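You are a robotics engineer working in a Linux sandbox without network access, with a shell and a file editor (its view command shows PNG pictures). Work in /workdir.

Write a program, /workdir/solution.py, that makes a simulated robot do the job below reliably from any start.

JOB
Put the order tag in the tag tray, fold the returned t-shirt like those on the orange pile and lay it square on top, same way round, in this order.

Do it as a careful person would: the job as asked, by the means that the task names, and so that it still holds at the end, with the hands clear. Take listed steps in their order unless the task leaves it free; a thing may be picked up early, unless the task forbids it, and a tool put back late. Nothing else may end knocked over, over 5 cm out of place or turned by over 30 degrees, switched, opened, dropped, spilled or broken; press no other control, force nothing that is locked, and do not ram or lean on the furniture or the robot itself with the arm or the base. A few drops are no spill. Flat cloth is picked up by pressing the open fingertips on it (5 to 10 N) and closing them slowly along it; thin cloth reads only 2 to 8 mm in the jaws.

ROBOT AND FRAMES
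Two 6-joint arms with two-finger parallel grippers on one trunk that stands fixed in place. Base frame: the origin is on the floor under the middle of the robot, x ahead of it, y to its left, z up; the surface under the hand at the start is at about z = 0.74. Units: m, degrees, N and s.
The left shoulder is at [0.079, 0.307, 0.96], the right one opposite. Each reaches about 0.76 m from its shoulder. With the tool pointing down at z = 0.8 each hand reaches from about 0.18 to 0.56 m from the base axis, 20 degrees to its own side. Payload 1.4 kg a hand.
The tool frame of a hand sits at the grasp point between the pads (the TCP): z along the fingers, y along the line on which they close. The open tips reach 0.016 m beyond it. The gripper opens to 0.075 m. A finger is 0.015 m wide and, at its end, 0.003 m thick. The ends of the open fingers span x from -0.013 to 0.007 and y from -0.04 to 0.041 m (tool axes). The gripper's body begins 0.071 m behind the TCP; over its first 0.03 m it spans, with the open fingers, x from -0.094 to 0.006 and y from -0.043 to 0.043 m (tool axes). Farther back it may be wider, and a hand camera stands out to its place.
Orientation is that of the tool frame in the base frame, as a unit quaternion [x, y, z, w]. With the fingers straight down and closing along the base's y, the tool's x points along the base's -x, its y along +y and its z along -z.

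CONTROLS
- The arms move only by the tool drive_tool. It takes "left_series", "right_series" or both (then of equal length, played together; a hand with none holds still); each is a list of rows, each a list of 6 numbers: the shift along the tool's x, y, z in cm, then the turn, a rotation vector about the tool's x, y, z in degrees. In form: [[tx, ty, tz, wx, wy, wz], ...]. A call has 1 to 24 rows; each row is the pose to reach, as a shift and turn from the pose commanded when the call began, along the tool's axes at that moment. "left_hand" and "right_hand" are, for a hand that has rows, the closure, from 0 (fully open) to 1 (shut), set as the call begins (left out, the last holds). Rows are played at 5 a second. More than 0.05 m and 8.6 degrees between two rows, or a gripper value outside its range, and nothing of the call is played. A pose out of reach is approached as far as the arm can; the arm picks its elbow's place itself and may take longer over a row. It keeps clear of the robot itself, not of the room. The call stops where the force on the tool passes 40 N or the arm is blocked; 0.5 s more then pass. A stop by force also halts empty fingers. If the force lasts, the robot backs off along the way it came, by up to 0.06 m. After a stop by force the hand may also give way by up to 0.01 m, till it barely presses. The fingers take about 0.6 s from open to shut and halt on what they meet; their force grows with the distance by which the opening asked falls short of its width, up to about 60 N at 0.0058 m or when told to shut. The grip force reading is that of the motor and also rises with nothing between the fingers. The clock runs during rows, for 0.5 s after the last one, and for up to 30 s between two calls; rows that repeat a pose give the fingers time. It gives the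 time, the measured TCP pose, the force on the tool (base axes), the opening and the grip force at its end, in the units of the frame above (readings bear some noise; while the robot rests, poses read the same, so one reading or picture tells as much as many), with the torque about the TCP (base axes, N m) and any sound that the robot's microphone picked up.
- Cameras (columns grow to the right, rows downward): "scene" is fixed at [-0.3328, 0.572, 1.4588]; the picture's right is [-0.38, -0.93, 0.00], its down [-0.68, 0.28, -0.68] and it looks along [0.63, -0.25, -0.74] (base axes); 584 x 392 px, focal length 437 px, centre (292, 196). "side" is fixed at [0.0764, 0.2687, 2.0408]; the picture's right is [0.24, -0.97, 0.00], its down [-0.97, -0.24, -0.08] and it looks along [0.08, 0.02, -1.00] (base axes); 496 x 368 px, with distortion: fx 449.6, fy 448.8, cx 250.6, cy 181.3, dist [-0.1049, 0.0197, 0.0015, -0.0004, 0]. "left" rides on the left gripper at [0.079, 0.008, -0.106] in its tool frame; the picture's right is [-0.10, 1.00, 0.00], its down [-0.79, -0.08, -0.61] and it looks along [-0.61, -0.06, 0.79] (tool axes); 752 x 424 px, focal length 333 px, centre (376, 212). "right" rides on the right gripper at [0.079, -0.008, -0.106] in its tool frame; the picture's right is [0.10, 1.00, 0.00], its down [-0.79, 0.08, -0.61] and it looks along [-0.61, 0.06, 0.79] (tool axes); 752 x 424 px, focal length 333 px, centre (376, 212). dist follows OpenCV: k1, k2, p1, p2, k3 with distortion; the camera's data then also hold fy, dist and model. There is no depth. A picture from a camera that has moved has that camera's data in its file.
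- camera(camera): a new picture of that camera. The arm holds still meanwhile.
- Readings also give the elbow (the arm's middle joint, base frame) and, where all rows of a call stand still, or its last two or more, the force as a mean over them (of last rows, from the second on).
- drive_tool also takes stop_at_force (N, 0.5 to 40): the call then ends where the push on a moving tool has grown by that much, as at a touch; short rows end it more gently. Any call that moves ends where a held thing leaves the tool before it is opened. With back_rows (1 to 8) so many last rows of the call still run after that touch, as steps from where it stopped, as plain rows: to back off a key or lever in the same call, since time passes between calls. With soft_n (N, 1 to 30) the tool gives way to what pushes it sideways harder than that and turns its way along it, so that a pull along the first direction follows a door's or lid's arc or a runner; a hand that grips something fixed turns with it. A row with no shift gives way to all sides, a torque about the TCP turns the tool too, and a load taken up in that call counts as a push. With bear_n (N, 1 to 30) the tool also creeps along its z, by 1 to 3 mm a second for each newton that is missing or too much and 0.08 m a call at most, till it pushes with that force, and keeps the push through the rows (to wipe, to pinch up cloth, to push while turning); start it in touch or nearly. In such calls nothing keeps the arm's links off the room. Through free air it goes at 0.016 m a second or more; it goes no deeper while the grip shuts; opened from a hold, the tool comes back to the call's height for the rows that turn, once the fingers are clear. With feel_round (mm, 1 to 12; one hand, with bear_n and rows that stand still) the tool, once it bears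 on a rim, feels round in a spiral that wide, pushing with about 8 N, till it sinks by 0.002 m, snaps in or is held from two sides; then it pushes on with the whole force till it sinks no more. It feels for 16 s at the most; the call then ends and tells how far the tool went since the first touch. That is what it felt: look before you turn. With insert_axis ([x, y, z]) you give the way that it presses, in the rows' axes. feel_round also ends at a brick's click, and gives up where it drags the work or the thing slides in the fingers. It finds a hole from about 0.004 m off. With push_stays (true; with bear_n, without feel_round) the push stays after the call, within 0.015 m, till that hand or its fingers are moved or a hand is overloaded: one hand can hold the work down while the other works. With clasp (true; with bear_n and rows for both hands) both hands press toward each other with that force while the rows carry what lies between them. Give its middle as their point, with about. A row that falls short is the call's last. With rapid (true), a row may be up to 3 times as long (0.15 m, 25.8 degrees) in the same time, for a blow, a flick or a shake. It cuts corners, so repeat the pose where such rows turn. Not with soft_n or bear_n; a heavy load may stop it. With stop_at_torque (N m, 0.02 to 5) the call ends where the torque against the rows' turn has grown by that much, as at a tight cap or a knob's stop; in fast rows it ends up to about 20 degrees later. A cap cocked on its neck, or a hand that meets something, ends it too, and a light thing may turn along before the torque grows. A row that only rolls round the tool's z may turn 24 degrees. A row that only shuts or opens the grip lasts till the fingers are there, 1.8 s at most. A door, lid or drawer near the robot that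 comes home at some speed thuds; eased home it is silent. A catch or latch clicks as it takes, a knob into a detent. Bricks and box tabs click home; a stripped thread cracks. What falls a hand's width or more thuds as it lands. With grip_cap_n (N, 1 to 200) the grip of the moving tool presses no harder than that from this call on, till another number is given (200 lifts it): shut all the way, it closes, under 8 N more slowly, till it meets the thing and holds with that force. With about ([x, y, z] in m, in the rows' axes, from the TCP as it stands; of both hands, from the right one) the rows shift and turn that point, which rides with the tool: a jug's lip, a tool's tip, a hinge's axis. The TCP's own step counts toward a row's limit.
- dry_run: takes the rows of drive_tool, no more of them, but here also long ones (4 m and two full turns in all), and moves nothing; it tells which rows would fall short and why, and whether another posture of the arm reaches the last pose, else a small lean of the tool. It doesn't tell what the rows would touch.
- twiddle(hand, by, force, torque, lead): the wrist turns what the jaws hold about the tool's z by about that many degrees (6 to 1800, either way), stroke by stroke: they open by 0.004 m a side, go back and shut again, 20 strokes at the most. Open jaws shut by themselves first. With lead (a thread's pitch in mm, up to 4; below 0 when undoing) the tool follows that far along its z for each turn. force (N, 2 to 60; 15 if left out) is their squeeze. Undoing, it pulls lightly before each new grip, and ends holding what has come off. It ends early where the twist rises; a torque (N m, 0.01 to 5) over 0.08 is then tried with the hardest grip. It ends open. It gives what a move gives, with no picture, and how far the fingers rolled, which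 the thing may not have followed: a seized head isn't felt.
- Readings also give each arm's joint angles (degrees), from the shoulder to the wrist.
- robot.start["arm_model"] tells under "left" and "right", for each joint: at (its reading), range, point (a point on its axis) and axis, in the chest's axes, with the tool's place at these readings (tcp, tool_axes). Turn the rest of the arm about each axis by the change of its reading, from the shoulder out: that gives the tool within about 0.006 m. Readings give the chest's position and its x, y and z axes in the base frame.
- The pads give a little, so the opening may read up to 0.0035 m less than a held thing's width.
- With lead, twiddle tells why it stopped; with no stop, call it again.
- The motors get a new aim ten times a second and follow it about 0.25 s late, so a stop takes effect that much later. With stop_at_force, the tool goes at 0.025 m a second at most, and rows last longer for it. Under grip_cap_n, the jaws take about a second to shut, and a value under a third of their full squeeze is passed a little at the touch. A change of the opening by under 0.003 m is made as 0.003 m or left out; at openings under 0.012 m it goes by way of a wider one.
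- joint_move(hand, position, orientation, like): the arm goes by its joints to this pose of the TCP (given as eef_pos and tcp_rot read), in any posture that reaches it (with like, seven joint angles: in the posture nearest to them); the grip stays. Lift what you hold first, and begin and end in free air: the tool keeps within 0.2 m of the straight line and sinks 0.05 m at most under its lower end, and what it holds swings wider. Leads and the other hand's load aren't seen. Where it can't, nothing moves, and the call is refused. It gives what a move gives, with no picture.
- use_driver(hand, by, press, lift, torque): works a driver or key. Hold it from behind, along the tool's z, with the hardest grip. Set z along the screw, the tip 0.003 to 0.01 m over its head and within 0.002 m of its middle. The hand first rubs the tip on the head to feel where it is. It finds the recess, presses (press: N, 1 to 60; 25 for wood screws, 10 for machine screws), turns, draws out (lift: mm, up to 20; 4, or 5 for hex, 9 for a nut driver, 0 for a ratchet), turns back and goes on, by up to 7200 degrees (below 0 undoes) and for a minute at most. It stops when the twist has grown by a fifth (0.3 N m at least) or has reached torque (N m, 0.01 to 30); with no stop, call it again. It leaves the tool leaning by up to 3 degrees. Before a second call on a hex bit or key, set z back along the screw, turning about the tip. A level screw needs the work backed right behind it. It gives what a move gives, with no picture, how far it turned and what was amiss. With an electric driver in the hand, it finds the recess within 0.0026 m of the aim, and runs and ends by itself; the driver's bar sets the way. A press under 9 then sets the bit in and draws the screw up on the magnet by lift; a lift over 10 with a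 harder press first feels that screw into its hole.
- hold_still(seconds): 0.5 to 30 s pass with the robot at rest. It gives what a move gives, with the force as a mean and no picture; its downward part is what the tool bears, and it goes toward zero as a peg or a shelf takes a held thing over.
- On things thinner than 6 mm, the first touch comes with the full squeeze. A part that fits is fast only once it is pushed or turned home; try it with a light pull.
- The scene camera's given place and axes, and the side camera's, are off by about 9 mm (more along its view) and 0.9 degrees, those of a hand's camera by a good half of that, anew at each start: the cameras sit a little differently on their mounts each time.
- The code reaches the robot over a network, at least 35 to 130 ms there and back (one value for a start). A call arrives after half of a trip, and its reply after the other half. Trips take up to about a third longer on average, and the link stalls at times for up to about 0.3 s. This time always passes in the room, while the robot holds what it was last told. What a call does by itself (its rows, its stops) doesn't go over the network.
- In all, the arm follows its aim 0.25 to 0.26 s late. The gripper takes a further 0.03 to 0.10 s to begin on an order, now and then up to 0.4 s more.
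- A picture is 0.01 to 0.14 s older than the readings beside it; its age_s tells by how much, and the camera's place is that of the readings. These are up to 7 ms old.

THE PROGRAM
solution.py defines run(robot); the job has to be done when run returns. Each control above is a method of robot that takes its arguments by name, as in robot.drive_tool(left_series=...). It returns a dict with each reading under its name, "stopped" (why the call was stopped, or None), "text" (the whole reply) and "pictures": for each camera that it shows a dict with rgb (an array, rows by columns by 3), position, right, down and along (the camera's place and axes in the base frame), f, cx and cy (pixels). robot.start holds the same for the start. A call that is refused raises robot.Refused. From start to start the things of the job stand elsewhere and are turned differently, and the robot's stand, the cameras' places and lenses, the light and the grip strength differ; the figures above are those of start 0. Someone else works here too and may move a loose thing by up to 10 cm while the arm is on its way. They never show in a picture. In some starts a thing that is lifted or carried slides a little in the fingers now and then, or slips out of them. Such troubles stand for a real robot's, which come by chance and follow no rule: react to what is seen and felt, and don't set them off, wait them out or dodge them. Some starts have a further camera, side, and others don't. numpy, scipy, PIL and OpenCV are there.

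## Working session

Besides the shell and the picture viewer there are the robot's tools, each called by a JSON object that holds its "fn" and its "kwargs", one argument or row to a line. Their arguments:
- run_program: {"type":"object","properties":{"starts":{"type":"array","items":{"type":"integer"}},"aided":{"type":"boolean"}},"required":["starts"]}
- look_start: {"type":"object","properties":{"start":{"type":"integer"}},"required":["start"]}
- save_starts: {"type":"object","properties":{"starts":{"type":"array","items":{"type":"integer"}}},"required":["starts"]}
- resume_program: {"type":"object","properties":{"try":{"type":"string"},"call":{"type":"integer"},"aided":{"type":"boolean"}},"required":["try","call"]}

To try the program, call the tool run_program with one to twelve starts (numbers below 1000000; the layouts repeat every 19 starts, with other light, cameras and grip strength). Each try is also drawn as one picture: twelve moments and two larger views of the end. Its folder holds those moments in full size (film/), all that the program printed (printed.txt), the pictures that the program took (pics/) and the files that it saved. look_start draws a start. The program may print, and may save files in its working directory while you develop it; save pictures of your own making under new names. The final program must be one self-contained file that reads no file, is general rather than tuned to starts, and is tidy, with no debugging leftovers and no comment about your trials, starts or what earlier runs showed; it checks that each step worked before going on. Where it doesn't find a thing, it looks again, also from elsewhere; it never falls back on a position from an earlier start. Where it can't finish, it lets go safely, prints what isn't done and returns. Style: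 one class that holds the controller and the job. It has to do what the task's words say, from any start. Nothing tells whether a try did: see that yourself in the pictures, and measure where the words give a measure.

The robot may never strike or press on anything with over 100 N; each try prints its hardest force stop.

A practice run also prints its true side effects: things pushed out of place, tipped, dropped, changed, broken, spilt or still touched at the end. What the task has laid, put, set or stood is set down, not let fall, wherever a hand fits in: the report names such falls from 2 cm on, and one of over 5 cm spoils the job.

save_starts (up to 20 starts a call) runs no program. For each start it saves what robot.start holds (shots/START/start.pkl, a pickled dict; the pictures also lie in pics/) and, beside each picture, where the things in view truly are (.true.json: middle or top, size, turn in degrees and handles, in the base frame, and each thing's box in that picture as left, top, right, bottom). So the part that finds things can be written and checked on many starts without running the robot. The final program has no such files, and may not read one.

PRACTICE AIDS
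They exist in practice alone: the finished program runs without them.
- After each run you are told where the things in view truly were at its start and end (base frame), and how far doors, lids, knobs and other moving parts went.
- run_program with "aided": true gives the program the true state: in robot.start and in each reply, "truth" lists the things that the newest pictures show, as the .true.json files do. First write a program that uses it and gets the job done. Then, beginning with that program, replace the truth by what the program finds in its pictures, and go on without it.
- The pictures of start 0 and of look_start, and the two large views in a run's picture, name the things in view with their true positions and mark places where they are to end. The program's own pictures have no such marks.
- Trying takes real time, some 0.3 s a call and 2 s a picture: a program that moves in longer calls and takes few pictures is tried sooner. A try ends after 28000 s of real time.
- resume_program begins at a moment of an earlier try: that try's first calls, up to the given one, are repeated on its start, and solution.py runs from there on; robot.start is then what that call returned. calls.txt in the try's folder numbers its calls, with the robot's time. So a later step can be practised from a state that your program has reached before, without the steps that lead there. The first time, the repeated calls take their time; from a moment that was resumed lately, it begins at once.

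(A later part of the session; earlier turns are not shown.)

```bash
cd /workdir; cat tmp/t82.py; wc -l src/*.py; cat mk.sh
```

```text
import sys,re; sys.path.insert(0,'/workdir/dev')
from rep import *
for d in sys.argv[1:]:
    d='/workdir/runs/'+d; L=Log(d,-1); b=L.b
    P=[(int(m[1]),m[2],np.array(m[3].split(),float),np.array(m[4].split(),float)) for l in open(d+'/trace.txt') for m in [re.match(r'\[(\d+)\] \S+ pinch (\w+) \[(.*?)\] shift \[(.*?)\]',l)] if m]
    out=[]
    for n,h,spot,sh in P:
        k=max(m for m,e in L.by.items() if m<n and e[1]=='camera' and e[2]['camera']==h); m,x=[(m,x) for m,t,x in L.data if t=='shirt' and m<n][-1]
        ht=0.012 if any(t=='packet' and abs(q-m)<1 for q,t,_ in L.states) else .005
        v=L.view(k); b.shoot=lambda c:v
        out.append(f"{n}{h[0]}{'*' if ht>.01 else ''} {sh.astype(int)}>{np.round(1000*b.realign(h,dict(outline=x['outline'],height=ht),spot)).astype(int)}".replace('  ',' ').replace('[ ','['))
    print(d[-11:],'; '.join(out))
   433 src/a_motion.py
   348 src/b_seeing.py
   116 src/c_tag.py
   556 src/d_cloth.py
   130 src/e_fold.py
   376 src/f_pile.py
   134 src/g_job.py
     4 src/i_run.py
     1 src/s14.py
     1 src/s4.py
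     6 src/x1.py
    10 src/x10.py
     1 src/x11.py
     5 src/x12.py
    43 src/x13.py
    28 src/x2.py
    16 src/x3.py
    29 src/x4.py
    22 src/x5.py
    20 src/x6.py
     6 src/x7.py
    17 src/x8.py
    19 src/x9.py
   102 src/z_dev.py
  2423 total
#!/bin/bash
cd /workdir; cat src/[a-h]_*.py src/z_dev.py "$@" > solution.py; python -m py_compile solution.py
```

```bash
cd /workdir; cat src/a_motion.py
```

```text
"""Put the order tag in its tray, then spread, fold and pile the returned t-shirt."""
import functools
import itertools

import cv2
import numpy as np
from scipy import ndimage
from scipy.spatial.transform import Rotation

# The robot: lengths in m, angles in degrees.
HANDS = ('left', 'right')
SIDES = {'left': 1, 'right': -1}
BASE = {'left': np.array([0.06, 0.3, 0.96]), 'right': np.array([0.06, -0.3, 0.96])}
TOOL_DOWN = np.diag([-1.0, 1.0, -1.0])
UP = np.array([0.0, 0.0, 1.0])
WRIST = np.array([-0.044, 0.0, -0.1663])
JOINT_LOW = np.array([-134.0, -84.0, 38.0, -84.0, -84.0, -113.0])
JOINT_HIGH = np.array([134.0, 114.0, 170.0, 84.0, 84.0, 113.0])
FINGER_TIP = 0.015
FULL_OPENING = 0.075
# Balls (x, y, z, radius in the tool frame) round the gripper's rail, camera and wrist.
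TOOL_BALLS = np.array([[-0.044, 0.0, -0.105, 0.045], [-0.044, 0.065, -0.1, 0.032], [-0.044, -0.065, -0.1, 0.032],
                       [0.083, 0.0, -0.113, 0.03], [-0.044, 0.0, -0.166, 0.05]])
# Balls round the forearm, the wrist and the tool, each in its own frame, which the other arm has to keep out of.
ARM_BALLS = (np.array([[-0.012, 0.0, -0.012, 0.064], [0.008, 0.0, 0.047, 0.081], [0.116, 0.0, 0.06, 0.042],
                       [0.185, 0.0, 0.064, 0.043], [0.243, 0.0, 0.06, 0.052]]),
             np.array([[0.065, 0.0, -0.067, 0.04]]),
             np.array([[-0.04, 0.0, -0.15, 0.036], [-0.077, 0.053, -0.066, 0.02], [-0.077, -0.053, -0.066, 0.02],
                       [-0.04, 0.0, -0.09, 0.035], [0.084, 0.0, -0.12, 0.024], [0.0, 0.0, -0.012, 0.04]]))
# Corners of the shut fingers' end, and of the fingers where they are widest, in the tool frame.
FINGER_END = np.array([[x, y, 0.016] for x in (-0.013, 0.007) for y in (-0.003, 0.003)])
FINGER_BODY = np.array([[x, y, -0.055] for x in (-0.08, 0.007) for y in (-0.034, 0.034)])
# Boxes are (x, y, turn, length, width, bottom, top).
MOUNTING_PLATE = (0.052, 0.0, 0.0, 0.225, 0.83, 0.8, 0.912)
MAST = (-0.05, 0.0, 0.0, 0.22, 0.14, 0.0, 2.0)
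ROBOT_PARTS = [MOUNTING_PLATE, MAST, *((*base[:2], 0.0, 0.13, 0.13, 0.84, 1.02) for base in BASE.values())]

# The things of the job: length, width, height.
TABLE_Z = 0.74
SIZES = {'tray': (0.15, 0.14, 0.035), 'tag': (0.062, 0.04, 0.018), 'pile': (0.212, 0.182, 0.058)}
CORNER_RADIUS = {'tray': 0.01, 'tag': 0.002, 'pile': 0.02}
PILE_FOOT = np.array([0.229, 0.189])
PILE_GYRATION = 0.073  # how far from its middle the table's friction acts on it
PILE_SUN = (-0.052, 0.0, 0.0)  # the print on the top shirt; the collar is towards x
SUN_RAYS = 10
PILE_RIM = PILE_FOOT / 2 * np.array([(x, y) for x in (-1, -0.5, 0, 0.5, 1) for y in (-1, -0.5, 0, 0.5, 1)
                                     if 1 in (abs(x), abs(y))])

# Half the outline of the spread t-shirt: along it from the hem, and across it from its middle line.
HALF_SHIRT = np.array([[0.0, 0.157], [0.25, 0.157], [0.248, 0.2], [0.338, 0.234], [0.385, 0.125], [0.432, 0.052]])
SHIRT = np.vstack([HALF_SHIRT, [[0.423, 0.0]], HALF_SHIRT[::-1] * [1, -1]])
BODY = np.array([[0.0, 0.155], [0.36, 0.155], [0.42, 0.07], [0.42, -0.07], [0.36, -0.155], [0.0, -0.155]])
SHIRT_SUN = np.array([0.258, 0.0])
HEAP_AREA = 0.065
# Lays that a hold is from the one for folding, by what the left and right hands have and whether the back faces the robot.
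LAYS_LEFT = {('hem', 'hem', True): 0.0, ('sleeve', 'sleeve', False): 0.7,
             ('sleeve', 'sleeve', True): 3.0, ('hem', 'hem', False): 3.2}
FOLD_AT = 0.091  # from the middle line to the folded sides
COLLAR_END = np.array([[0.405, FOLD_AT], [0.432, 0.052], [0.423, 0.0], [0.432, -0.052], [0.405, -FOLD_AT]])
STRIP = np.vstack([[0.0, FOLD_AT], COLLAR_END, [0.0, -FOLD_AT]])
ONE_SIDE_IN = np.vstack([STRIP[:4], SHIRT[-6:]])
PACKET = (0.214, 0.184, 0.022)  # the folded t-shirt's length, width and height
HALF_FOLD_AT = 0.211
LOADED_PILE = (*SIZES['pile'][:2], SIZES['pile'][2] + PACKET[2])

CELL = 0.0025
PINCH_REACH = 0.63
HIGH_REACH = 0.7
HANG_HEIGHT = 0.53
LAY_WIDTH = 0.44
ARMS_GAP = 0.02
MOST_LAYS = 16
MOST_TRIES = 5
MOST_PUSHES = 32
MOST_DRAGS = 6
PUSH_FRICTION = 0.15
PUSH_COST = 0.004  # what a push has to gain to be worth it
SLIDE_PRESS = 22  # N
SLIDE_OPENING = 0.06

# What a pixel shows.
OTHER, TABLE, TRAY, CLOTH, TAG, PRINT = range(6)
COLOUR = {'tray': TRAY, 'tag': TAG, 'pile': CLOTH}


class ShirtFolder:
    """Two-armed controller and the job that it does."""

    def __init__(self, robot):
        self.robot = robot
        self.reading = robot.start
        self.command = {hand: self.read_pose(hand) for hand in HANDS}
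        self.holding = dict.fromkeys(HANDS, False)
        self.fixed_cameras = [name for name in robot.start['pictures'] if name not in HANDS]
        self.casts = {name: self.cast_of(picture['rgb']) for name, picture in robot.start['pictures'].items()}
        self.errors = {name: np.zeros(len(self.doubts(name))) for name in (*HANDS, *self.fixed_cameras)}
        self.places = {}
        self.sizes = dict(SIZES)
        self.sun = np.array(PILE_SUN)  # the place of the topmost print, in the pile's frame
        self.homes = {}  # where the things stood that have been moved aside
        self.push_slack = {}  # per side of the pile, how much of a push's stroke is lost
        self.leniencies = itertools.count(0.0, 0.003)
        self.leniency = 0.0  # added to the tolerances for the folds; it grows with every new beginning
        self.table = None
        self.fixtures = ROBOT_PARTS
        self.chance = np.random.default_rng(0)

    # ------------------------------------------------------------------ geometry

    @staticmethod
    def turn(axis, angle):
        """Rotation matrix about the x, y or z axis (0, 1 or 2)."""
        cos, sin = np.cos(np.radians(angle)), np.sin(np.radians(angle))
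        i, j = (axis + 1) % 3, (axis + 2) % 3
        matrix = np.eye(3)
        matrix[i, i], matrix[i, j], matrix[j, i], matrix[j, j] = cos, -sin, sin, cos
        return matrix

    @staticmethod
    def direction(angle):
        return np.array([np.cos(np.radians(angle)), np.sin(np.radians(angle))])

    @staticmethod
    def bearing(vector):
        return np.degrees(np.arctan2(vector[1], vector[0]))

    @staticmethod
    def wrap(angle, period=360):
        return (angle + period / 2) % period - period / 2

    @staticmethod
    def point(xy, height):
        """The point at a height above the table."""
        return np.array([xy[0], xy[1], TABLE_Z + height])

    @staticmethod
    def between(first, second, share):
        """The pose a share of the way from one pose to another."""
        turn = Rotation.from_matrix(first[1].T @ second[1]).as_rotvec()
        return first[0] + share * (second[0] - first[0]), first[1] @ Rotation.from_rotvec(share * turn).as_matrix()

    @staticmethod
    def angle_between(first, second):
        return np.degrees(np.arccos(np.clip((np.trace(first.T @ second) - 1) / 2, -1, 1)))

    def to_base(self, place, local):
        """Points of the frame at place (x, y, turn), in the base frame."""
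        return np.asarray(local) @ self.turn(2, place[2])[:2, :2].T + np.asarray(place[:2])

    def to_local(self, place, points):
        return (np.asarray(points)[..., :2] - np.asarray(place[:2])) @ self.turn(2, place[2])[:2, :2]

    def place_in(self, place, local):
        """A place given in the frame at another place, in the base frame."""
        return np.r_[self.to_base(place, local[:2]), place[2] + local[2]]

    def outside(self, box, points):
        """How far points lie outside a box's footprint; negative within it."""
        excess = np.abs(self.to_local(box, points)) - np.array(box[3:5]) / 2
        return np.linalg.norm(np.maximum(excess, 0), axis=-1) + np.minimum(excess.max(axis=-1), 0)

    def box_of(self, thing):
        length, width, height = self.sizes[thing]
        return (*self.places[thing], length, width, TABLE_Z, TABLE_Z + height)

    def obstacles(self, things=('tray', 'pile')):
        return [self.box_of(thing) for thing in things if thing in self.places]

    # ---------------------------------------------------------------- kinematics

    def attitude(self, heading, tilt=0.0):
        """Fingers down, tilted towards a heading and closing level, across it."""
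        return self.turn(2, heading) @ self.turn(1, -tilt) @ TOOL_DOWN

    def azimuth(self, hand, position):
        return self.bearing(np.asarray(position[:2]) - BASE[hand][:2])

    @staticmethod
    def radius(hand, positions):
        return np.linalg.norm(np.asarray(positions)[..., :2] - BASE[hand][:2], axis=-1)

    def joints_for(self, hand, position, axes):
        """The six joint angles of a pose; beyond the arm's length, those of the stretched arm."""
        wrist = position + axes @ WRIST - BASE[hand]
        swing = self.bearing(wrist)
        local = self.turn(2, -swing) @ axes @ TOOL_DOWN
        pitch = np.arctan2(local[0, 2], local[2, 2])
        out = np.hypot(wrist[0], wrist[1]) - 0.02 + 0.074 * np.sin(pitch)
        up = wrist[2] + 0.074 * np.cos(pitch)
        upper, fore = 0.264, np.hypot(0.245, 0.06)
        cosine = min(1.0, max(-1.0, (out ** 2 + up ** 2 - upper ** 2 - fore ** 2) / (2 * upper * fore)))
        bend = np.arccos(cosine)
        shoulder = np.arctan2(out, up) - np.arctan2(fore * np.sin(bend), upper + fore * cosine)
        elbow = bend + np.arctan2(0.06, 0.245)
        return np.array([swing, *np.degrees([shoulder, elbow, pitch + np.pi - shoulder - elbow,
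                                             -np.arcsin(np.clip(local[1, 2], -1, 1)),
                                             np.arctan2(local[1, 0], local[1, 1])])])

    def chain(self, hand, joints):
        """The poses of the forearm, the wrist and the tool at these joint angles."""
        axes = self.turn(2, joints[0])
        shoulder = BASE[hand] + 0.02 * axes[:, 0]
        axes = axes @ self.turn(1, joints[1])
        forearm = shoulder + 0.264 * axes[:, 2], axes @ self.turn(1, joints[2] - 90)
        wrist = forearm[0] + forearm[1] @ [0.245, 0.0, 0.06], forearm[1] @ self.turn(1, joints[3] - 90)
        axes = wrist[1] @ self.turn(0, joints[4]) @ self.turn(2, joints[5]) @ TOOL_DOWN
        return forearm, wrist, (wrist[0] - 0.074 * wrist[1][:, 2] - axes @ WRIST, axes)

    def true_pose(self, hand, pose, errors):
        """Where the tool truly is at a pose as read."""
        position, axes = self.chain(hand, self.joints_for(hand, *pose) + errors[6:12])[2]
        tilt = self.turn(0, errors[15]) @ self.turn(1, errors[16])
        return BASE[hand] + errors[12:15] + tilt @ (position - BASE[hand]), tilt @ axes

    def readings_for(self, hand, position, axes):
        """What the joints read when the tool truly is at a pose."""
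        errors = self.errors[hand]
        back = self.turn(1, -errors[16]) @ self.turn(0, -errors[15])
        return self.joints_for(hand, BASE[hand] + back @ (position - BASE[hand] - errors[12:15]), back @ axes) - errors[6:12]

    def read_pose(self, hand):
        return (np.array(self.reading[hand + '_eef_pos'], float),
                Rotation.from_quat(self.reading[hand + '_tcp_rot']).as_matrix())

    def actual(self, hand):
        return self.true_pose(hand, self.read_pose(hand), self.errors[hand])

    def aimed(self, hand):
        return self.true_pose(hand, self.command[hand], self.errors[hand])

    def within_joints(self, hand, position, axes):
        joints = self.readings_for(hand, position, axes)
        return (joints > JOINT_LOW).all() and (joints < JOINT_HIGH).all()

    def reaches(self, hand, position, axes, things=('tray', 'pile')):
        """Whether the arm can take a pose with its gripper's body clear of the room."""
        if not self.within_joints(hand, position, axes):
            return False
        centres, radii = position + TOOL_BALLS[:, :3] @ axes.T, TOOL_BALLS[:, 3]
        if (centres[:, 2] - radii).min() < TABLE_Z + 0.008:
            return False
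        for box in self.fixtures + self.obstacles(things):
            rise = np.maximum(0, np.maximum(centres[:, 2] - box[6], box[5] - centres[:, 2]))
            if (rise < radii + 0.005).any() and (
                    np.hypot(np.maximum(self.outside(box, centres), 0), rise) < radii + 0.005).any():
                return False
        return True

    def lean(self, hand, position, axes):
        """The pose with these axes leaned in the arm's plane as little as it needs, or None."""
        position = np.asarray(position, float)
        plane = self.turn(2, self.azimuth(hand, position))
        for angle in itertools.chain([0], *((step, -step) for step in range(2, 42, 2)), range(42, 126, 2)):
            leaned = plane @ self.turn(1, -angle) @ plane.T @ axes
            if self.reaches(hand, position, leaned):
                return position, leaned
        return None

    def stance(self, hand, position, roll=0.0, tilt=0.0):
        """The most upright pose at a position, rolled away from the arm's plane, or None."""
        axes = self.attitude(self.azimuth(hand, position), tilt) @ self.turn(2, -roll)
        return next(filter(None, (self.lean(hand, position, self.turn(1, back) @ axes) for back in (0, 12, 24, 36))), None)

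    def level_stance(self, hand, position, headings, most_tilt=38):
        """The first pose with level fingertips, at one of the headings, that also has room above."""
        for heading in headings:
            for tilt in sorted(range(-38, most_tilt + 1, 2), key=abs):
                axes = self.attitude(heading, tilt)
                if all(self.reaches(hand, position + rise * UP, axes) for rise in (-0.004, 0.04)):
                    return position, axes
        return None

    def balls(self, hand, pose):
        links = self.chain(hand, self.joints_for(hand, *pose))
        return np.vstack([np.c_[position + balls[:, :3] @ axes.T, balls[:, 3]]
                          for (position, axes), balls in zip(links, ARM_BALLS)])

    def arms_gap(self, poses):
        """The room between the two arms at these poses."""
        left, right = (self.balls(hand, poses[hand]) for hand in HANDS)
        return (np.linalg.norm(left[:, None, :3] - right[:, :3], axis=2) - left[:, None, 3] - right[:, 3]).min()

    def least_gap(self, ways):
        """The least room between the arms while they follow their waypoints; one with a single one stays there."""
        count = max(map(len, ways.values()))
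        ways = {hand: way + way[-1:] * (count - len(way)) for hand, way in ways.items()}
        return min(self.arms_gap({hand: self.between(way[leg], way[leg + 1], share) for hand, way in ways.items()})
                   for leg in range(count - 1) for share in (0.25, 0.5, 0.75, 1.0))

    # -------------------------------------------------------------------- motion

    def call(self, control, **arguments):
        reply = getattr(self.robot, control)(**arguments)
        if 'left_eef_pos' in reply:
            self.reading = reply
        return reply

    def rows_through(self, ways, speed):
        """Poses, a fifth of a second apart, that lead the hands through their waypoints together."""
        now = {hand: self.aimed(hand) for hand in ways}
        rows = {hand: [now[hand]] for hand in ways}
        stride, swing = speed / 5, 8.2 * max(1.0, speed / 0.24)

        def steps(first, second, slack):
            return int(np.ceil(max(1e-6, *(max(np.linalg.norm(second[hand][0] - first[hand][0]) / (slack * stride),
                                               self.angle_between(first[hand][1], second[hand][1]) / swing)
                                           for hand in ways))))

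        for waypoints in zip(*ways.values()):
            if any(pose is None for pose in waypoints):
                raise RuntimeError('a place is out of reach')
            goal = dict(zip(ways, waypoints))
            count = steps(now, goal, 1.0)
            for step in range(1, count + 1):
                last = {hand: rows[hand][-1] for hand in ways}
                poses = {hand: self.between(now[hand], goal[hand], step / count) for hand in ways}
                if step < count:
                    poses = {hand: self.lean(hand, *pose) or pose for hand, pose in poses.items()}
                parts = steps(last, poses, 1.001)
                for hand in ways:
                    rows[hand] += [self.between(last[hand], poses[hand], (part + 1) / parts) for part in range(parts)]
            now = goal
        return {hand: poses[1:] for hand, poses in rows.items()}

    def move(self, ways, speed=0.235, opening=None, lag=0.035, **options):
        """Lead hands through waypoints; whether they got to the end."""
        rows = self.rows_through(ways, speed)
        if speed > 0.24:
            options['rapid'] = True
        for start in range(0, len(next(iter(rows.values()))), 24):
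            arguments = dict(options)
            for hand, poses in rows.items():
                position, axes = self.command[hand]
                poses = [self.chain(hand, self.readings_for(hand, *pose))[2] for pose in poses[start:start + 24]]
                arguments[hand + '_series'] = [
                    [*(100 * axes.T @ (spot - position)).tolist(),
                     *Rotation.from_matrix(axes.T @ turned).as_rotvec(degrees=True).tolist()] for spot, turned in poses]
                if opening is not None:
                    arguments[hand + '_hand'] = 1 - opening / FULL_OPENING
                self.command[hand] = poses[-1]
            stopped = self.call('drive_tool', **arguments)['stopped']
            if not all([self.keep_track(hand, stopped, 'bear_n' in options, lag) for hand in rows]):
                return False
        return True

    def keep_track(self, hand, stopped, bearing, lag):
        """Square the remembered command with the readings; False if the call fell short."""
        command, read = self.command[hand], self.read_pose(hand)
        if bearing and not stopped:
            way = command[1][:, 2]
            self.command[hand] = command[0] + way * (way @ (read[0] - command[0]) + 0.005), command[1]
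        elif stopped or np.linalg.norm(command[0] - read[0]) > lag or self.angle_between(command[1], read[1]) > 290 * lag:
            self.command[hand] = read
            return False
        elif not self.holding[hand] and read[0][2] > TABLE_Z + 0.05:
            self.command[hand] = self.between(command, read, 0.2)
        return True

    def set_jaws(self, hands, opening, **options):
        return self.move({hand: [self.aimed(hand)] for hand in hands}, opening=opening, **options)

    def way_over(self, hand, goal, height):
        """Waypoints to a pose: up to a height, round the shoulder and down."""
        start = self.aimed(hand)
        ends = [self.lean(hand, np.array([*pose[0][:2], max(pose[0][2], TABLE_Z + height)]), pose[1]) or pose
                for pose in (start, goal)]
        first, last = (self.joints_for(hand, *pose) for pose in ends)
        way = [ends[0]]
        for share in (0.25, 0.5, 0.75):
            position, axes = self.chain(hand, first + share * (last - first))[2]
            position[2] = max(position[2], TABLE_Z + height)
            way.append(self.lean(hand, position, axes) or (position, axes))
        return [pose for pose, before in zip(way + [ends[1], goal], [start] + way + [ends[1]])
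                if pose is goal or np.linalg.norm(pose[0] - before[0]) > 0.002
                or self.angle_between(pose[1], before[1]) > 1]

    def gap_on_way(self, hand, way, still):
        """The least room that a hand's way leaves to the other arm, which stays at a pose."""
        return self.least_gap({hand: [self.aimed(hand), *way], self.other(hand): [still]})

    def is_clear(self, hand, way):
        """Whether a hand's way leaves the other arm enough room, or no less than it has."""
        now = {hand: self.aimed(hand) for hand in HANDS}
        return self.gap_on_way(hand, way, now[self.other(hand)]) > min(0.04, max(self.arms_gap(now) - 0.003, 0.012))

    def step_apart(self):
        """Move both hands a little, never downward, so that the arms get more room."""
        now, options = {hand: self.aimed(hand) for hand in HANDS}, []
        for _ in range(60):
            ways = {hand: [pose, self.lean(hand, pose[0] + self.chance.uniform((-0.06, -0.06, 0.01), 0.06), pose[1])]
                    for hand, pose in now.items()}
            if all(way[1] and self.angle_between(way[0][1], way[1][1]) < 25 for way in ways.values()):
                goal = {hand: way[1] for hand, way in ways.items()}
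                options.append((min(self.least_gap(ways), 0.05) + 0.5 * min(self.arms_gap(goal), 0.08), goal))
        if options:
            self.move({hand: [pose] for hand, pose in max(options, key=lambda option: option[0])[1].items()}, 0.15)

    def travel(self, hand, goal, height=0.13, opening=None, speed=0.4):
        """Take an empty hand to a pose, moving the other one aside if it is in the way."""
        if goal is None:
            raise RuntimeError('a place is out of reach')
        other = self.other(hand)
        for _ in range(6):
            way = self.way_over(hand, goal, height)
            clear = self.is_clear(hand, way)
            if not clear and not self.holding[other]:
                aside = self.way_over(other, self.rest_pose(other), 0.2)
                clear = self.is_clear(other, aside) and self.move({other: aside}, speed)
            if clear and self.move({hand: way}, speed, opening):
                return
            self.step_apart()
        raise RuntimeError('an arm is held up on its way')

    def raise_hands(self, hands, rise):
        poses = {hand: self.aimed(hand) for hand in hands}
        return self.move({hand: [self.lean(hand, position + rise * UP, axes) or (position + rise * UP, axes)]
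                          for hand, (position, axes) in poses.items()})

    @staticmethod
    def other(hand):
        return HANDS[hand == 'left']

    def raised(self, hand, azimuth, radius, height, roll=0.0, tilt=0.0):
        """A pose in the air, given round the shoulder."""
        return self.stance(hand, self.point(BASE[hand][:2] + radius * self.direction(azimuth), height), roll, tilt)

    def rest_pose(self, hand):
        return self.raised(hand, 45 if hand == 'left' else -45, 0.24, 0.3)

    def rest(self, hands=HANDS):
        for hand in sorted(hands, key=lambda hand: -self.gap_on_way(
                hand, self.way_over(hand, self.rest_pose(hand), 0.2), self.aimed(self.other(hand)))):
            self.travel(hand, self.rest_pose(hand), 0.2)
```

```bash
cd /workdir; cat src/b_seeing.py src/c_tag.py
```

```text
    # -------------------------------------------------------------------- seeing

    @staticmethod
    def hues(rgb):
        """Per pixel, the logarithms of red and of blue against green, and green itself."""
        image = cv2.GaussianBlur(rgb.astype(np.float32), (0, 0), 1.0) + 4
        return np.log(image[..., 0] / image[..., 1]), np.log(image[..., 2] / image[..., 1]), image[..., 1]

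    def cast_of(self, rgb):
        """A camera's colour cast, going by the robot's black parts in its picture."""
        red, blue, green = self.hues(rgb)
        dark = green < np.percentile(green, 15)
        return np.median(red[dark]), np.median(blue[dark])

    def classify(self, rgb, cast):
        """What each pixel shows, going by its hue against the table's, and its redness."""
        red, blue, green = self.hues(rgb)
        teal = (red - cast[0] < -0.13) & (np.abs(blue - cast[1]) < 0.13) & (green > 50)
        table_red, table_blue, table_green = ([np.median(channel[teal]) for channel in (red, blue, green)]
                                              if teal.sum() > 500 else (cast[0] - 0.23, cast[1], 110))
        red, blue = red - table_red - 0.23, blue - table_blue - 0.02
        labels = np.full(red.shape, OTHER, np.uint8)
        labels[(red < -0.125) & (np.abs(blue) < 0.2) & (green > 30)] = TABLE
        labels[(blue > 0.15) & (red < 0)] = TRAY
        labels[(red > 0.09) & (blue < -0.1)] = CLOTH
        labels[(red > 0) & (red < 0.24) & (blue < -0.1) & (green > 1.08 * table_green)] = PRINT
        labels[(blue < -0.33) & (red > -0.15) & (red < 0.16) & (green > 0.85 * table_green)] = TAG
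        # The floor has the print's colour too, but no cloth round it.
        count, patches = cv2.connectedComponents((labels == PRINT).astype(np.uint8))
        rings = ndimage.maximum_filter(patches, 7) * (patches == 0)
        framed = np.bincount(rings[labels == CLOTH], minlength=count) > 0.5 * np.bincount(rings.ravel(), minlength=count)
        labels[(patches > 0) & ~framed[patches]] = OTHER
        return labels, red

    def shoot(self, camera):
        """A new picture with what is needed to place its camera."""
        picture = self.call('camera', camera=camera)['pictures'][camera]
        labels, red = self.classify(picture['rgb'], self.casts[camera])
        return {'camera': camera, 'labels': labels, 'red': red, 'rgb': picture['rgb'],
                'focal': np.array([picture['f'], picture.get('fy') or picture['f']]),
                'centre': np.array([picture['cx'], picture['cy']]), 'dist': picture.get('dist'),
                'position': np.array(picture['position']),
                'axes': np.array([picture['right'], picture['down'], picture['along']]),
                'tool': self.read_pose(camera) if camera in HANDS else None}

    def eye(self, view, errors=None):
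        """The true position and axes of a picture's camera."""
        errors = self.errors[view['camera']] if errors is None else errors
        turn = Rotation.from_rotvec(errors[:3], degrees=True).as_matrix()
        if view['tool'] is None:
            return view['position'] + errors[3:6], view['axes'] @ turn.T
        read, read_axes = view['tool']
        position, axes = self.true_pose(view['camera'], view['tool'], errors)
        return (position + axes @ (read_axes.T @ (view['position'] - read) + errors[3:6]),
                view['axes'] @ (axes @ turn @ read_axes.T).T)

    def pixels_of(self, view, points):
        """Where points appear in a picture; far outside it if they lie behind the camera."""
        position, axes = self.eye(view)
        local = (np.asarray(points) - position) @ axes.T
        flat = local[..., :2] / np.maximum(local[..., 2:], 1e-3)
        if view['dist'] is not None:
            k1, k2, p1, p2, k3 = view['dist']
            x, y = flat[..., 0], flat[..., 1]
            square = np.minimum(x * x + y * y, 1.5)
            gain = 1 + square * (k1 + square * (k2 + square * k3))
            flat = np.stack([x * gain + 2 * p1 * x * y + p2 * (square + 2 * x * x),
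                             y * gain + p1 * (square + 2 * y * y) + 2 * p2 * x * y], -1)
        return np.clip(flat * view['focal'] + view['centre'], -5000, 5000)

    @staticmethod
    def rays_of(view, pixels):
        """Pixels as undistorted rays in the camera's axes."""
        flat = (np.asarray(pixels, float).reshape(-1, 2) - view['centre']) / view['focal']
        if view['dist'] is not None and len(flat):
            flat = cv2.undistortPoints(flat[:, None], np.eye(3), np.array(view['dist'], float))[:, 0]
        return np.c_[flat, np.ones(len(flat))]

    def on_plane(self, view, rays, height):
        """Where rays meet the level plane at a height above the table."""
        position, axes = self.eye(view)
        rays = rays @ axes
        return position[:2] + rays[:, :2] * (TABLE_Z + height - position[2]) / np.minimum(rays[:, 2:], -0.02)

    def sample(self, view, image, grid, height, border=0):
        """An image of a view, read at a grid of places in a level plane."""
        pixels = self.pixels_of(view, np.dstack([grid, np.full(grid.shape[:2], TABLE_Z + height)])).astype(np.float32)
        mode = cv2.INTER_NEAREST if image.dtype == np.uint8 else cv2.INTER_LINEAR
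        return cv2.remap(image, pixels, None, mode, borderValue=border)

    @staticmethod
    def grid(low, high, step):
        return np.dstack(np.meshgrid(np.arange(low[0], high[0], step), np.arange(low[1], high[1], step), indexing='ij'))

    @staticmethod
    def morph(mask, operation, size):
        kernel = cv2.getStructuringElement(cv2.MORPH_ELLIPSE, (size, size))
        return cv2.morphologyEx(mask.astype(np.uint8), operation, kernel) > 0

    @staticmethod
    def outlines(mask):
        contours = cv2.findContours(mask.astype(np.uint8), cv2.RETR_EXTERNAL, cv2.CHAIN_APPROX_NONE)[0]
        return [contour[:, 0] for contour in contours]

    @staticmethod
    def thinned(points, count):
        return points[::max(1, int(np.ceil(len(points) / count)))]

    def solid(self, thing, place):
        """Points round the foot and the top of a thing that stands at a place."""
        (length, width, height), radius = self.sizes[thing], CORNER_RADIUS[thing]
        rim = self.direction(np.arange(15, 360, 30)).T
        rim = self.to_base(place, np.sign(rim) * (np.array([length, width]) / 2 - radius) + 1.035 * radius * rim)
        return np.vstack([np.c_[rim, np.full(len(rim), TABLE_Z + rise)] for rise in (0, height)])

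    def blobs(self, view, thing):
        """Patches of a thing's colour on the table: their middles, areas and edges against the table."""
        labels = view['labels']
        mask = labels == COLOUR[thing]
        if thing == 'pile':
            mask |= (labels == PRINT) & self.morph(mask, cv2.MORPH_DILATE, 7)
        backdrop = (labels == TABLE) | ((labels == TRAY) & (thing == 'tag'))
        backdrop = self.morph(self.morph(backdrop, cv2.MORPH_OPEN, 3), cv2.MORPH_DILATE, 9)
        backdrop[:3], backdrop[-3:], backdrop[:, :3], backdrop[:, -3:] = False, False, False, False
        found = []
        for outline in self.outlines(self.morph(mask, cv2.MORPH_CLOSE, 5)):
            edge = outline[backdrop[outline[:, 1], outline[:, 0]]]
            if len(edge) < max(15, 0.25 * len(outline)):
                continue
            plan = self.on_plane(view, self.rays_of(view, outline), self.sizes[thing][2] / 2)
            middle = (plan.min(axis=0) + plan.max(axis=0)) / 2
            area = cv2.contourArea(cv2.convexHull(plan.astype(np.float32))) / np.prod(self.sizes[thing][:2])
            if self.outside(self.table, middle) < 0.02 and 0.25 < area < 4:
                found.append({'middle': middle, 'whole': len(edge) / len(outline), 'plan': plan,
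                              'rays': self.rays_of(view, self.thinned(edge, 50)),
                              'sun': self.sun_in(view, outline, self.sizes[thing][2]) if thing == 'pile' else None})
        return found

    def sun_in(self, view, outline, height):
        """The ray to the print's disc, if it shows whole within an outline."""
        for patch in self.outlines(self.morph(view['labels'] == PRINT, cv2.MORPH_OPEN, 3)):
            if len(patch) < 12 or cv2.pointPolygonTest(outline, patch.mean(axis=0), False) < 0:
                continue
            rays = self.rays_of(view, patch)
            plan = self.on_plane(view, rays, height).astype(np.float32)
            area, radius = cv2.contourArea(plan), cv2.minEnclosingCircle(plan * 1000)[1] / 1000
            if 0.02 < radius < 0.034 and area > 0.66 * np.pi * radius ** 2:
                return rays.mean(axis=0)
        return None

    def read_print(self, views, guess, height):
        """The place and turn of the print on a folded shirt, both being roughly known; or None."""
        disc, found = self.grid((-0.07, -0.07), (0.07, 0.07), 0.0015), []
        ring = np.abs(np.linalg.norm(disc, axis=-1) - 0.051) < 0.019
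        for view in views:
            rim = guess[:2] + 0.06 * self.direction(np.arange(0, 360, 30)).T
            outline = self.pixels_of(view, [self.point(spot, height) for spot in rim]).astype(np.float32)
            ray = self.sun_in(view, outline, height) if view['tool'] else None
            if ray is not None:
                sun = (*self.on_plane(view, ray[None], height)[0], guess[2])
                rays = disc[ring & (self.sample(view, view['labels'], self.to_base(sun, disc), height) == PRINT)]
                phase = np.exp(1j * SUN_RAYS * np.arctan2(rays[:, 1], rays[:, 0])).sum() / max(len(rays), 400)
                if abs(phase) > 0.4:
                    found.append([*sun[:2], guess[2] + np.degrees(np.angle(-phase)) / SUN_RAYS])
        return np.median(found, axis=0) if found else None

    def shape_misfit(self, view, eye, thing, place, blob):
        """How many pixels a patch's edge, and the print in it, lie from where a thing at a place has them."""
        local = (self.solid(thing, place) - eye[0]) @ eye[1].T
        flat = local[:, :2] / np.maximum(local[:, 2:], 0.02)
        hull = flat[cv2.convexHull(flat.astype(np.float32), returnPoints=False)[:, 0]]
        normals = (np.roll(hull, -1, axis=0) - hull) @ [[0, -1], [1, 0]]
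        normals /= np.linalg.norm(normals, axis=1, keepdims=True) + 1e-12
        misses = (blob['rays'][:, :2] @ normals.T - (hull * normals).sum(axis=1)).max(axis=1) * view['focal'][0] + 0.5
        if blob['sun'] is None:
            return misses
        sun = eye[1] @ (self.point(self.to_base(place, self.sun[:2]), self.sizes[thing][2]) - eye[0])
        return np.r_[misses, np.tile((blob['sun'][:2] - sun[:2] / max(sun[2], 0.02)) * view['focal'], 20)]

    def table_rim(self, view):
        """Rays along the borders of the table's colour that no thing of the job makes."""
        labels = view['labels']
        keep = ~self.morph(self.morph((labels == TRAY) | (labels == TAG) | (view['red'] > 0.3), cv2.MORPH_OPEN, 3),
                           cv2.MORPH_DILATE, 15)
        keep[:4], keep[-4:], keep[:, :4], keep[:, -4:] = False, False, False, False
        rim = [outline for outline in self.outlines(self.morph(labels == TABLE, cv2.MORPH_OPEN, 5)) if len(outline) > 150]
        rim = np.vstack(rim + [np.zeros((0, 2), int)])
        rays = self.rays_of(view, rim[keep[rim[:, 1], rim[:, 0]]])
        return self.thinned(rays[np.abs(self.rim_misfit(view, self.eye(view), self.table, rays)) < 30], 150)

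    def rim_misfit(self, view, eye, table, rays):
        """How many pixels the rays pass from the nearest edge of the table."""
        corners = self.to_base(table, np.array([[1, 1], [1, -1], [-1, -1], [-1, 1]]) * np.array(table[3:5]) / 2)
        corners = (np.c_[corners, np.full(4, TABLE_Z)] - eye[0]) @ eye[1].T
        lines = np.cross(corners, np.roll(corners, -1, axis=0))
        misses = rays @ (lines / np.linalg.norm(lines[:, :2], axis=1, keepdims=True)).T * view['focal'][0] + 0.5
        return misses[np.arange(len(rays)), np.abs(misses).argmin(axis=1)]

    @staticmethod
    def adjust(start, spread, terms, scales):
        """Robust least squares. Terms are (indices, function of those values, weight); spread is the prior's."""
        values = np.array(start, float)
        for scale in scales:
            normal, slope = np.diag(spread ** -2.0), (values - start) / spread ** 2
            for indices, misfit, weight in terms:
                residual = misfit(values[indices])
                nudges = np.diag(1e-3 * spread[indices])
                jacobian = np.stack([(misfit(values[indices] + nudge) - residual) / nudge.sum() for nudge in nudges], 1)
                jacobian[np.abs(jacobian * spread[indices]).max(axis=1) > 1000] = 0
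                weights = weight / (1 + (residual / scale) ** 2) ** 2
                normal[np.ix_(indices, indices)] += jacobian.T @ (weights[:, None] * jacobian)
                slope[indices] += jacobian.T @ (weights * residual)
            values -= np.linalg.solve(normal, slope)
        return values

    def find_table(self, views):
        """The rectangle that holds the most of the table's colour and the least else."""
        grid = self.grid((-0.6, -1.3), (1.4, 1.3), 0.01)
        seen = np.array([self.sample(view, view['labels'], grid, 0, 255) for view in views])
        score = np.clip((seen == TABLE).sum(axis=0) - 0.6 * (seen == OTHER).sum(axis=0), -1, 1)
        points, score = grid[score != 0], score[score != 0]
        best = (0, None)
        for turn in np.arange(-45.0, 45.0):
            cells = np.round(self.to_local((0, 0, turn), points) * 100).astype(int) + 200
            limits = np.array([[0, 400], [0, 400]])
            for axis in (0, 1, 0, 1):
                within = (cells[:, 1 - axis] >= limits[1 - axis, 0]) & (cells[:, 1 - axis] <= limits[1 - axis, 1])
                gains = score[within] if limits.max() < 400 else np.maximum(score[within], 0) - 0.1
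                total = np.cumsum(np.bincount(cells[within, axis], gains, 400))
                end = (total - np.minimum.accumulate(total)).argmax()
                limits[axis] = end - total[end::-1].argmin() + 1, end
            gain = total[end] - total[:end + 1].min()
            if gain > best[0]:
                best = gain, (*self.to_base((0, 0, turn), limits.mean(axis=1) / 100 - 2), turn,
                              *(np.diff(limits)[:, 0] + 1) / 100)
        if best[0] < 1000:
            raise RuntimeError('the table is not to be seen')
        self.table = np.array(best[1])

    def wall(self):
        """A box for the wall at the table's right end, with a margin for the forearm."""
        turn = self.table[2] + 90 * (self.table[4] > self.table[3])
        left = self.direction(turn) * np.sign(self.direction(turn)[1])
        return (*(self.table[:2] - (max(self.table[3:]) / 2 + 0.47) * left), turn, 1.0, 4.0, 0.0, 3.0)

    def sightings(self, views, thing, near, within=0.09):
        """For each view that shows it, the patch of a thing that is near a place."""
        found = []
        for view in views:
            blobs = [blob for blob in self.blobs(view, thing) if np.linalg.norm(blob['middle'] - near[:2]) < within]
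            if blobs:
                found.append((view, max(blobs, key=lambda blob: len(blob['plan']))))
        return found

    def locate(self, views, thing, tolerance=1.5):
        """Find a thing where its shape best explains the pictures; whether it was found."""
        middles = []
        for blob in sorted((blob for view in views for blob in self.blobs(view, thing)), key=lambda blob: -blob['whole']):
            if all(np.linalg.norm(blob['middle'] - middle) > 0.07 for middle in middles):
                middles.append(blob['middle'])
        best = (0, None)
        for middle in middles[:4]:
            terms = [(np.arange(3), lambda place, view=view, eye=self.eye(view), blob=blob:
                      self.shape_misfit(view, eye, thing, place, blob), 1.0)
                     for view, blob in self.sightings(views, thing, middle)]
            for turn in range(0, 360 if thing == 'pile' else 180, 45):
                place = self.adjust([*middle, turn], np.array([0.05, 0.05, 60]), terms,
                                    np.geomspace(40, 2 * tolerance, 9))
                support = np.concatenate([1 / (1 + (misfit(place) / tolerance) ** 2) for _, misfit, _ in terms])
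                if support.sum() > 15 and support.sum() * support.mean() > best[0]:
                    best = support.sum() * support.mean(), place
        if best[1] is not None:
            self.places[thing] = best[1]
        return best[1] is not None

    @staticmethod
    def doubts(camera):
        """Likely errors of a camera's turn and place; on a hand also of the joints, and of the base's place and tilt."""
        if camera in HANDS:
            return [0.5] * 3 + [0.005] * 3 + [2.0] * 6 + [0.01, 0.01, 0.003, 1.0, 1.0]
        return [0.9] * 3 + [0.01] * 3

    def calibrate(self, views):
        """Fit the errors of the arms and cameras, the table and the things to all pictures at once."""
        names = [*self.errors, *self.places, 'table']
        blocks = [*map(np.zeros_like, self.errors.values()), *self.places.values(), self.table]
        spreads = [*map(self.doubts, self.errors), *[[0.04, 0.04, 20]] * len(self.places), [0.04, 0.04, 4, 0.06, 0.06]]
        index = dict(zip(names, np.split(np.arange(sum(map(len, blocks))), np.cumsum([len(b) for b in blocks]))))
        terms = []
        for view in views:
            rays = self.table_rim(view)
            if len(rays):
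                terms.append((np.r_[index[view['camera']], index['table']], lambda values, view=view, rays=rays:
                              self.rim_misfit(view, self.eye(view, values[:-5]), values[-5:], rays), 0.03))
        for thing, place in self.places.items():
            for view, blob in self.sightings(views, thing, place):
                terms.append((np.r_[index[view['camera']], index[thing]],
                              lambda values, view=view, thing=thing, blob=blob: self.shape_misfit(
                                  view, self.eye(view, values[:-3]), thing, values[-3:], blob),
                              0.03 if thing == 'pile' else 0.08))
        values = self.adjust(np.concatenate(blocks), np.concatenate(spreads), terms, np.geomspace(40, 2.5, 14))
        self.errors = {name: values[index[name]] for name in self.errors}
        self.places = {thing: values[index[thing]] for thing in self.places}
        self.table = values[index['table']]

    def lookout(self, hand, target, swing=0.0, distance=0.3, height=0.3, roll=0.0):
        """A pose from which a hand's camera sees a place on the table past the fingers."""
        limits = (-62, 115) if hand == 'left' else (-115, 62)
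        azimuth, far = np.clip(self.azimuth(hand, target) + swing, *limits), self.radius(hand, target)
        for radius in np.arange(np.clip(far - distance, np.clip(far - 0.12, 0.17, 0.23), 0.4), 0.16, -0.03):
            tilt = self.bearing((height, far - radius)) - self.bearing((height, distance))
            pose = self.raised(hand, azimuth, radius, height, roll, max(tilt, 0))
            if pose:
                return pose
        return self.rest_pose(hand)

    def peek(self, hand, pose):
        self.travel(hand, pose, 0.18, opening=0.0)
        return self.shoot(hand)

    def survey(self):
        """Look all round, find the table, the tray, the tag and the pile, and calibrate on them."""
        self.move({hand: [self.rest_pose(hand)] for hand in HANDS}, opening=0.0)
        views = [self.shoot(camera) for camera in (*self.fixed_cameras, *HANDS)]
        for hand, side in zip(HANDS, (1, -1)):
            views += [self.peek(hand, self.raised(hand, side * azimuth, 0.2, 0.3)) for azimuth in (70, 5, -45)]
            self.rest([hand])
        self.find_table(views)
        self.fixtures = [*ROBOT_PARTS, self.wall()]
        for thing in ('tray', 'tag'):
            self.locate(views, thing, 8)
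        self.calibrate(views)
        self.locate(views, 'pile', 4)
        for hand in HANDS:
            targets = sorted([place[:2] for place in self.places.values()] + [np.array(self.table[:2])],
                             key=lambda target: self.azimuth(hand, target))
            for target, roll in zip(targets, itertools.cycle((35, -35))):
                if self.radius(hand, target) < 0.85:
                    views.append(self.peek(hand, self.lookout(hand, target, -roll / 2, 0.08, 0.19, roll)))
                    views.append(self.peek(hand, self.lookout(hand, target, roll / 4, 0.25, 0.36, -roll / 2)))
            self.rest([hand])
        for tolerance in (5, 2):
            for thing in SIZES:
                self.locate(views, thing, tolerance)
            self.calibrate(views)
        self.fixtures = [*ROBOT_PARTS, self.wall()]
        return views

    def nearer_hand(self, place):
        return min(HANDS, key=lambda hand: self.radius(hand, place[:2]))

    def look_for(self, thing):
        """Find a thing afresh, where it was last seen or else all round; the pictures that show it."""
        if thing in self.places:
            place = self.places[thing]
            hand = self.nearer_hand(place)
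            views = [self.peek(hand, self.lookout(hand, place, swing, 0.14, 0.26, -2 * swing)) for swing in (-10, 10)]
            if self.locate(views, thing):
                return views
        views = []
        for hand, side in zip(HANDS, (1, -1)):
            views += [self.peek(hand, self.raised(hand, side * azimuth, radius, 0.3))
                      for azimuth, radius in ((-50, 0.2), (-20, 0.33), (10, 0.2), (40, 0.33), (80, 0.2))]
            self.rest([hand])
        views += [self.shoot(camera) for camera in self.fixed_cameras]
        if not self.locate(views, thing):
            raise RuntimeError(f'the {thing} is not to be seen')
        return views

    # ------------------------------------------------------------------- the tag

    def grip_width(self, hand):
        return self.reading[hand + '_grip_width']

    def correct(self, hand, pose):
        """A pose shifted to make up for how far the hand now trails its command."""
        miss = self.aimed(hand)[0] - self.actual(hand)[0]
        return pose[0] + np.clip(miss, -0.008, 0.008), pose[1]

    def tag_grasp(self, hands):
        """The hand and pose that take the tag most squarely, across its width if possible."""
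        tag, options = self.places['tag'], []
        for hand, quarter in itertools.product(hands, range(4)):
            heading = tag[2] + 90 * quarter
            pose = self.level_stance(hand, self.point(tag, 0.02), [heading])
            if pose is None:
                continue
            fingers = tag[:2] + np.outer([-0.042, 0.042], self.direction(heading + 90))
            cramped = max(0, 0.012 - min(self.outside(box, fingers).min() for box in self.obstacles()))
            cost = (self.angle_between(pose[1], self.attitude(heading)) + 40 * (quarter % 2) + 5000 * cramped
                    + 0.1 * abs(self.wrap(heading - self.azimuth(hand, tag)))
                    + 500 * max(0, self.radius(hand, self.places['tray'][:2]) - 0.55))
            options.append((cost, hand, pose))
        if not options:
            raise RuntimeError('the tag is out of reach')
        return min(options, key=lambda option: option[0])[1:]

    def pick_tag(self):
        """The hand that now holds the tag, or None."""
        hand = self.tag_grasp(HANDS)[0]
        for _ in range(4):
            before = self.places['tag']
            position, axes = self.tag_grasp([hand])[1]
            self.travel(hand, self.lean(hand, position + 0.06 * UP, axes), 0.1, FULL_OPENING, 0.235)
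            if not self.locate([self.shoot(hand)], 'tag'):
                return None
            after = self.places['tag']
            if np.linalg.norm(after[:2] - before[:2]) < 0.012 and abs(self.wrap(after[2] - before[2], 180)) < 8:
                break
        position = self.point(self.places['tag'], 0.02)
        self.move({hand: [(position + 0.035 * UP, axes)]}, 0.1)
        if self.move({hand: [self.correct(hand, (position, axes))]}, 0.08):
            self.set_jaws([hand], 0.0, grip_cap_n=25)
        self.holding[hand] = 0.03 < self.grip_width(hand) < 0.068
        if self.holding[hand]:
            return hand
        self.set_jaws([hand], FULL_OPENING)
        return None

    def tray_stance(self, hand, grasp):
        """A pose that sets the tag down in the tray, leaning as nearly as possible as in the grasp."""
        tray, options = self.places['tray'], []
        inward = -self.direction(self.azimuth(hand, tray))
        for shift, turn in itertools.product((0.0, 0.018), range(-90, 91, 15)):
            axes = self.turn(2, self.azimuth(hand, tray) + turn - self.bearing(grasp[:, 1]) + 90) @ grasp
            pose = self.lean(hand, self.point(tray[:2] + shift * inward, 0.026), axes)
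            if pose is not None:
                lean = self.angle_between(axes, pose[1])
                options.append((lean + 100 * shift + 0.02 * abs(turn),
                                (pose[0] + 0.02 * np.sin(np.radians(lean)) * UP, pose[1])))
        if not options:
            raise RuntimeError('the tray is out of reach')
        return min(options, key=lambda option: option[0])[1]

    def carry_tag(self, hand):
        grasp, width = self.aimed(hand)[1], self.grip_width(hand)
        for _ in range(4):
            before = self.places['tray']
            position, axes = self.tray_stance(hand, grasp)
            above = self.lean(hand, self.point(position, 0.075), axes)
            if not self.move({hand: self.way_over(hand, above, 0.075)}, 0.15) or self.grip_width(hand) < 0.02:
                break
            if not self.locate([self.shoot(camera) for camera in (hand, *self.fixed_cameras)], 'tray'):
                self.places['tray'] = before
            if np.linalg.norm(self.places['tray'][:2] - before[:2]) < 0.015:
                self.move({hand: [self.correct(hand, (position, axes))]}, 0.08)
                break
        self.holding[hand] = False
        self.set_jaws([hand], min(FULL_OPENING, width + 0.014))
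        position, axes = self.aimed(hand)
        self.move({hand: [self.lean(hand, self.point(position, 0.1), axes)]}, 0.15)

    def put_tag_in_tray(self):
        for _ in range(6):
            self.look_for('tray')
            self.look_for('tag')
            if self.outside(self.box_of('tray'), self.places['tag']) < -0.02:
                return
            hand = self.pick_tag()
            if hand:
                self.carry_tag(hand)
                self.places['tag'] = self.places['tray']
        raise RuntimeError('the tag is not in the tray')
```

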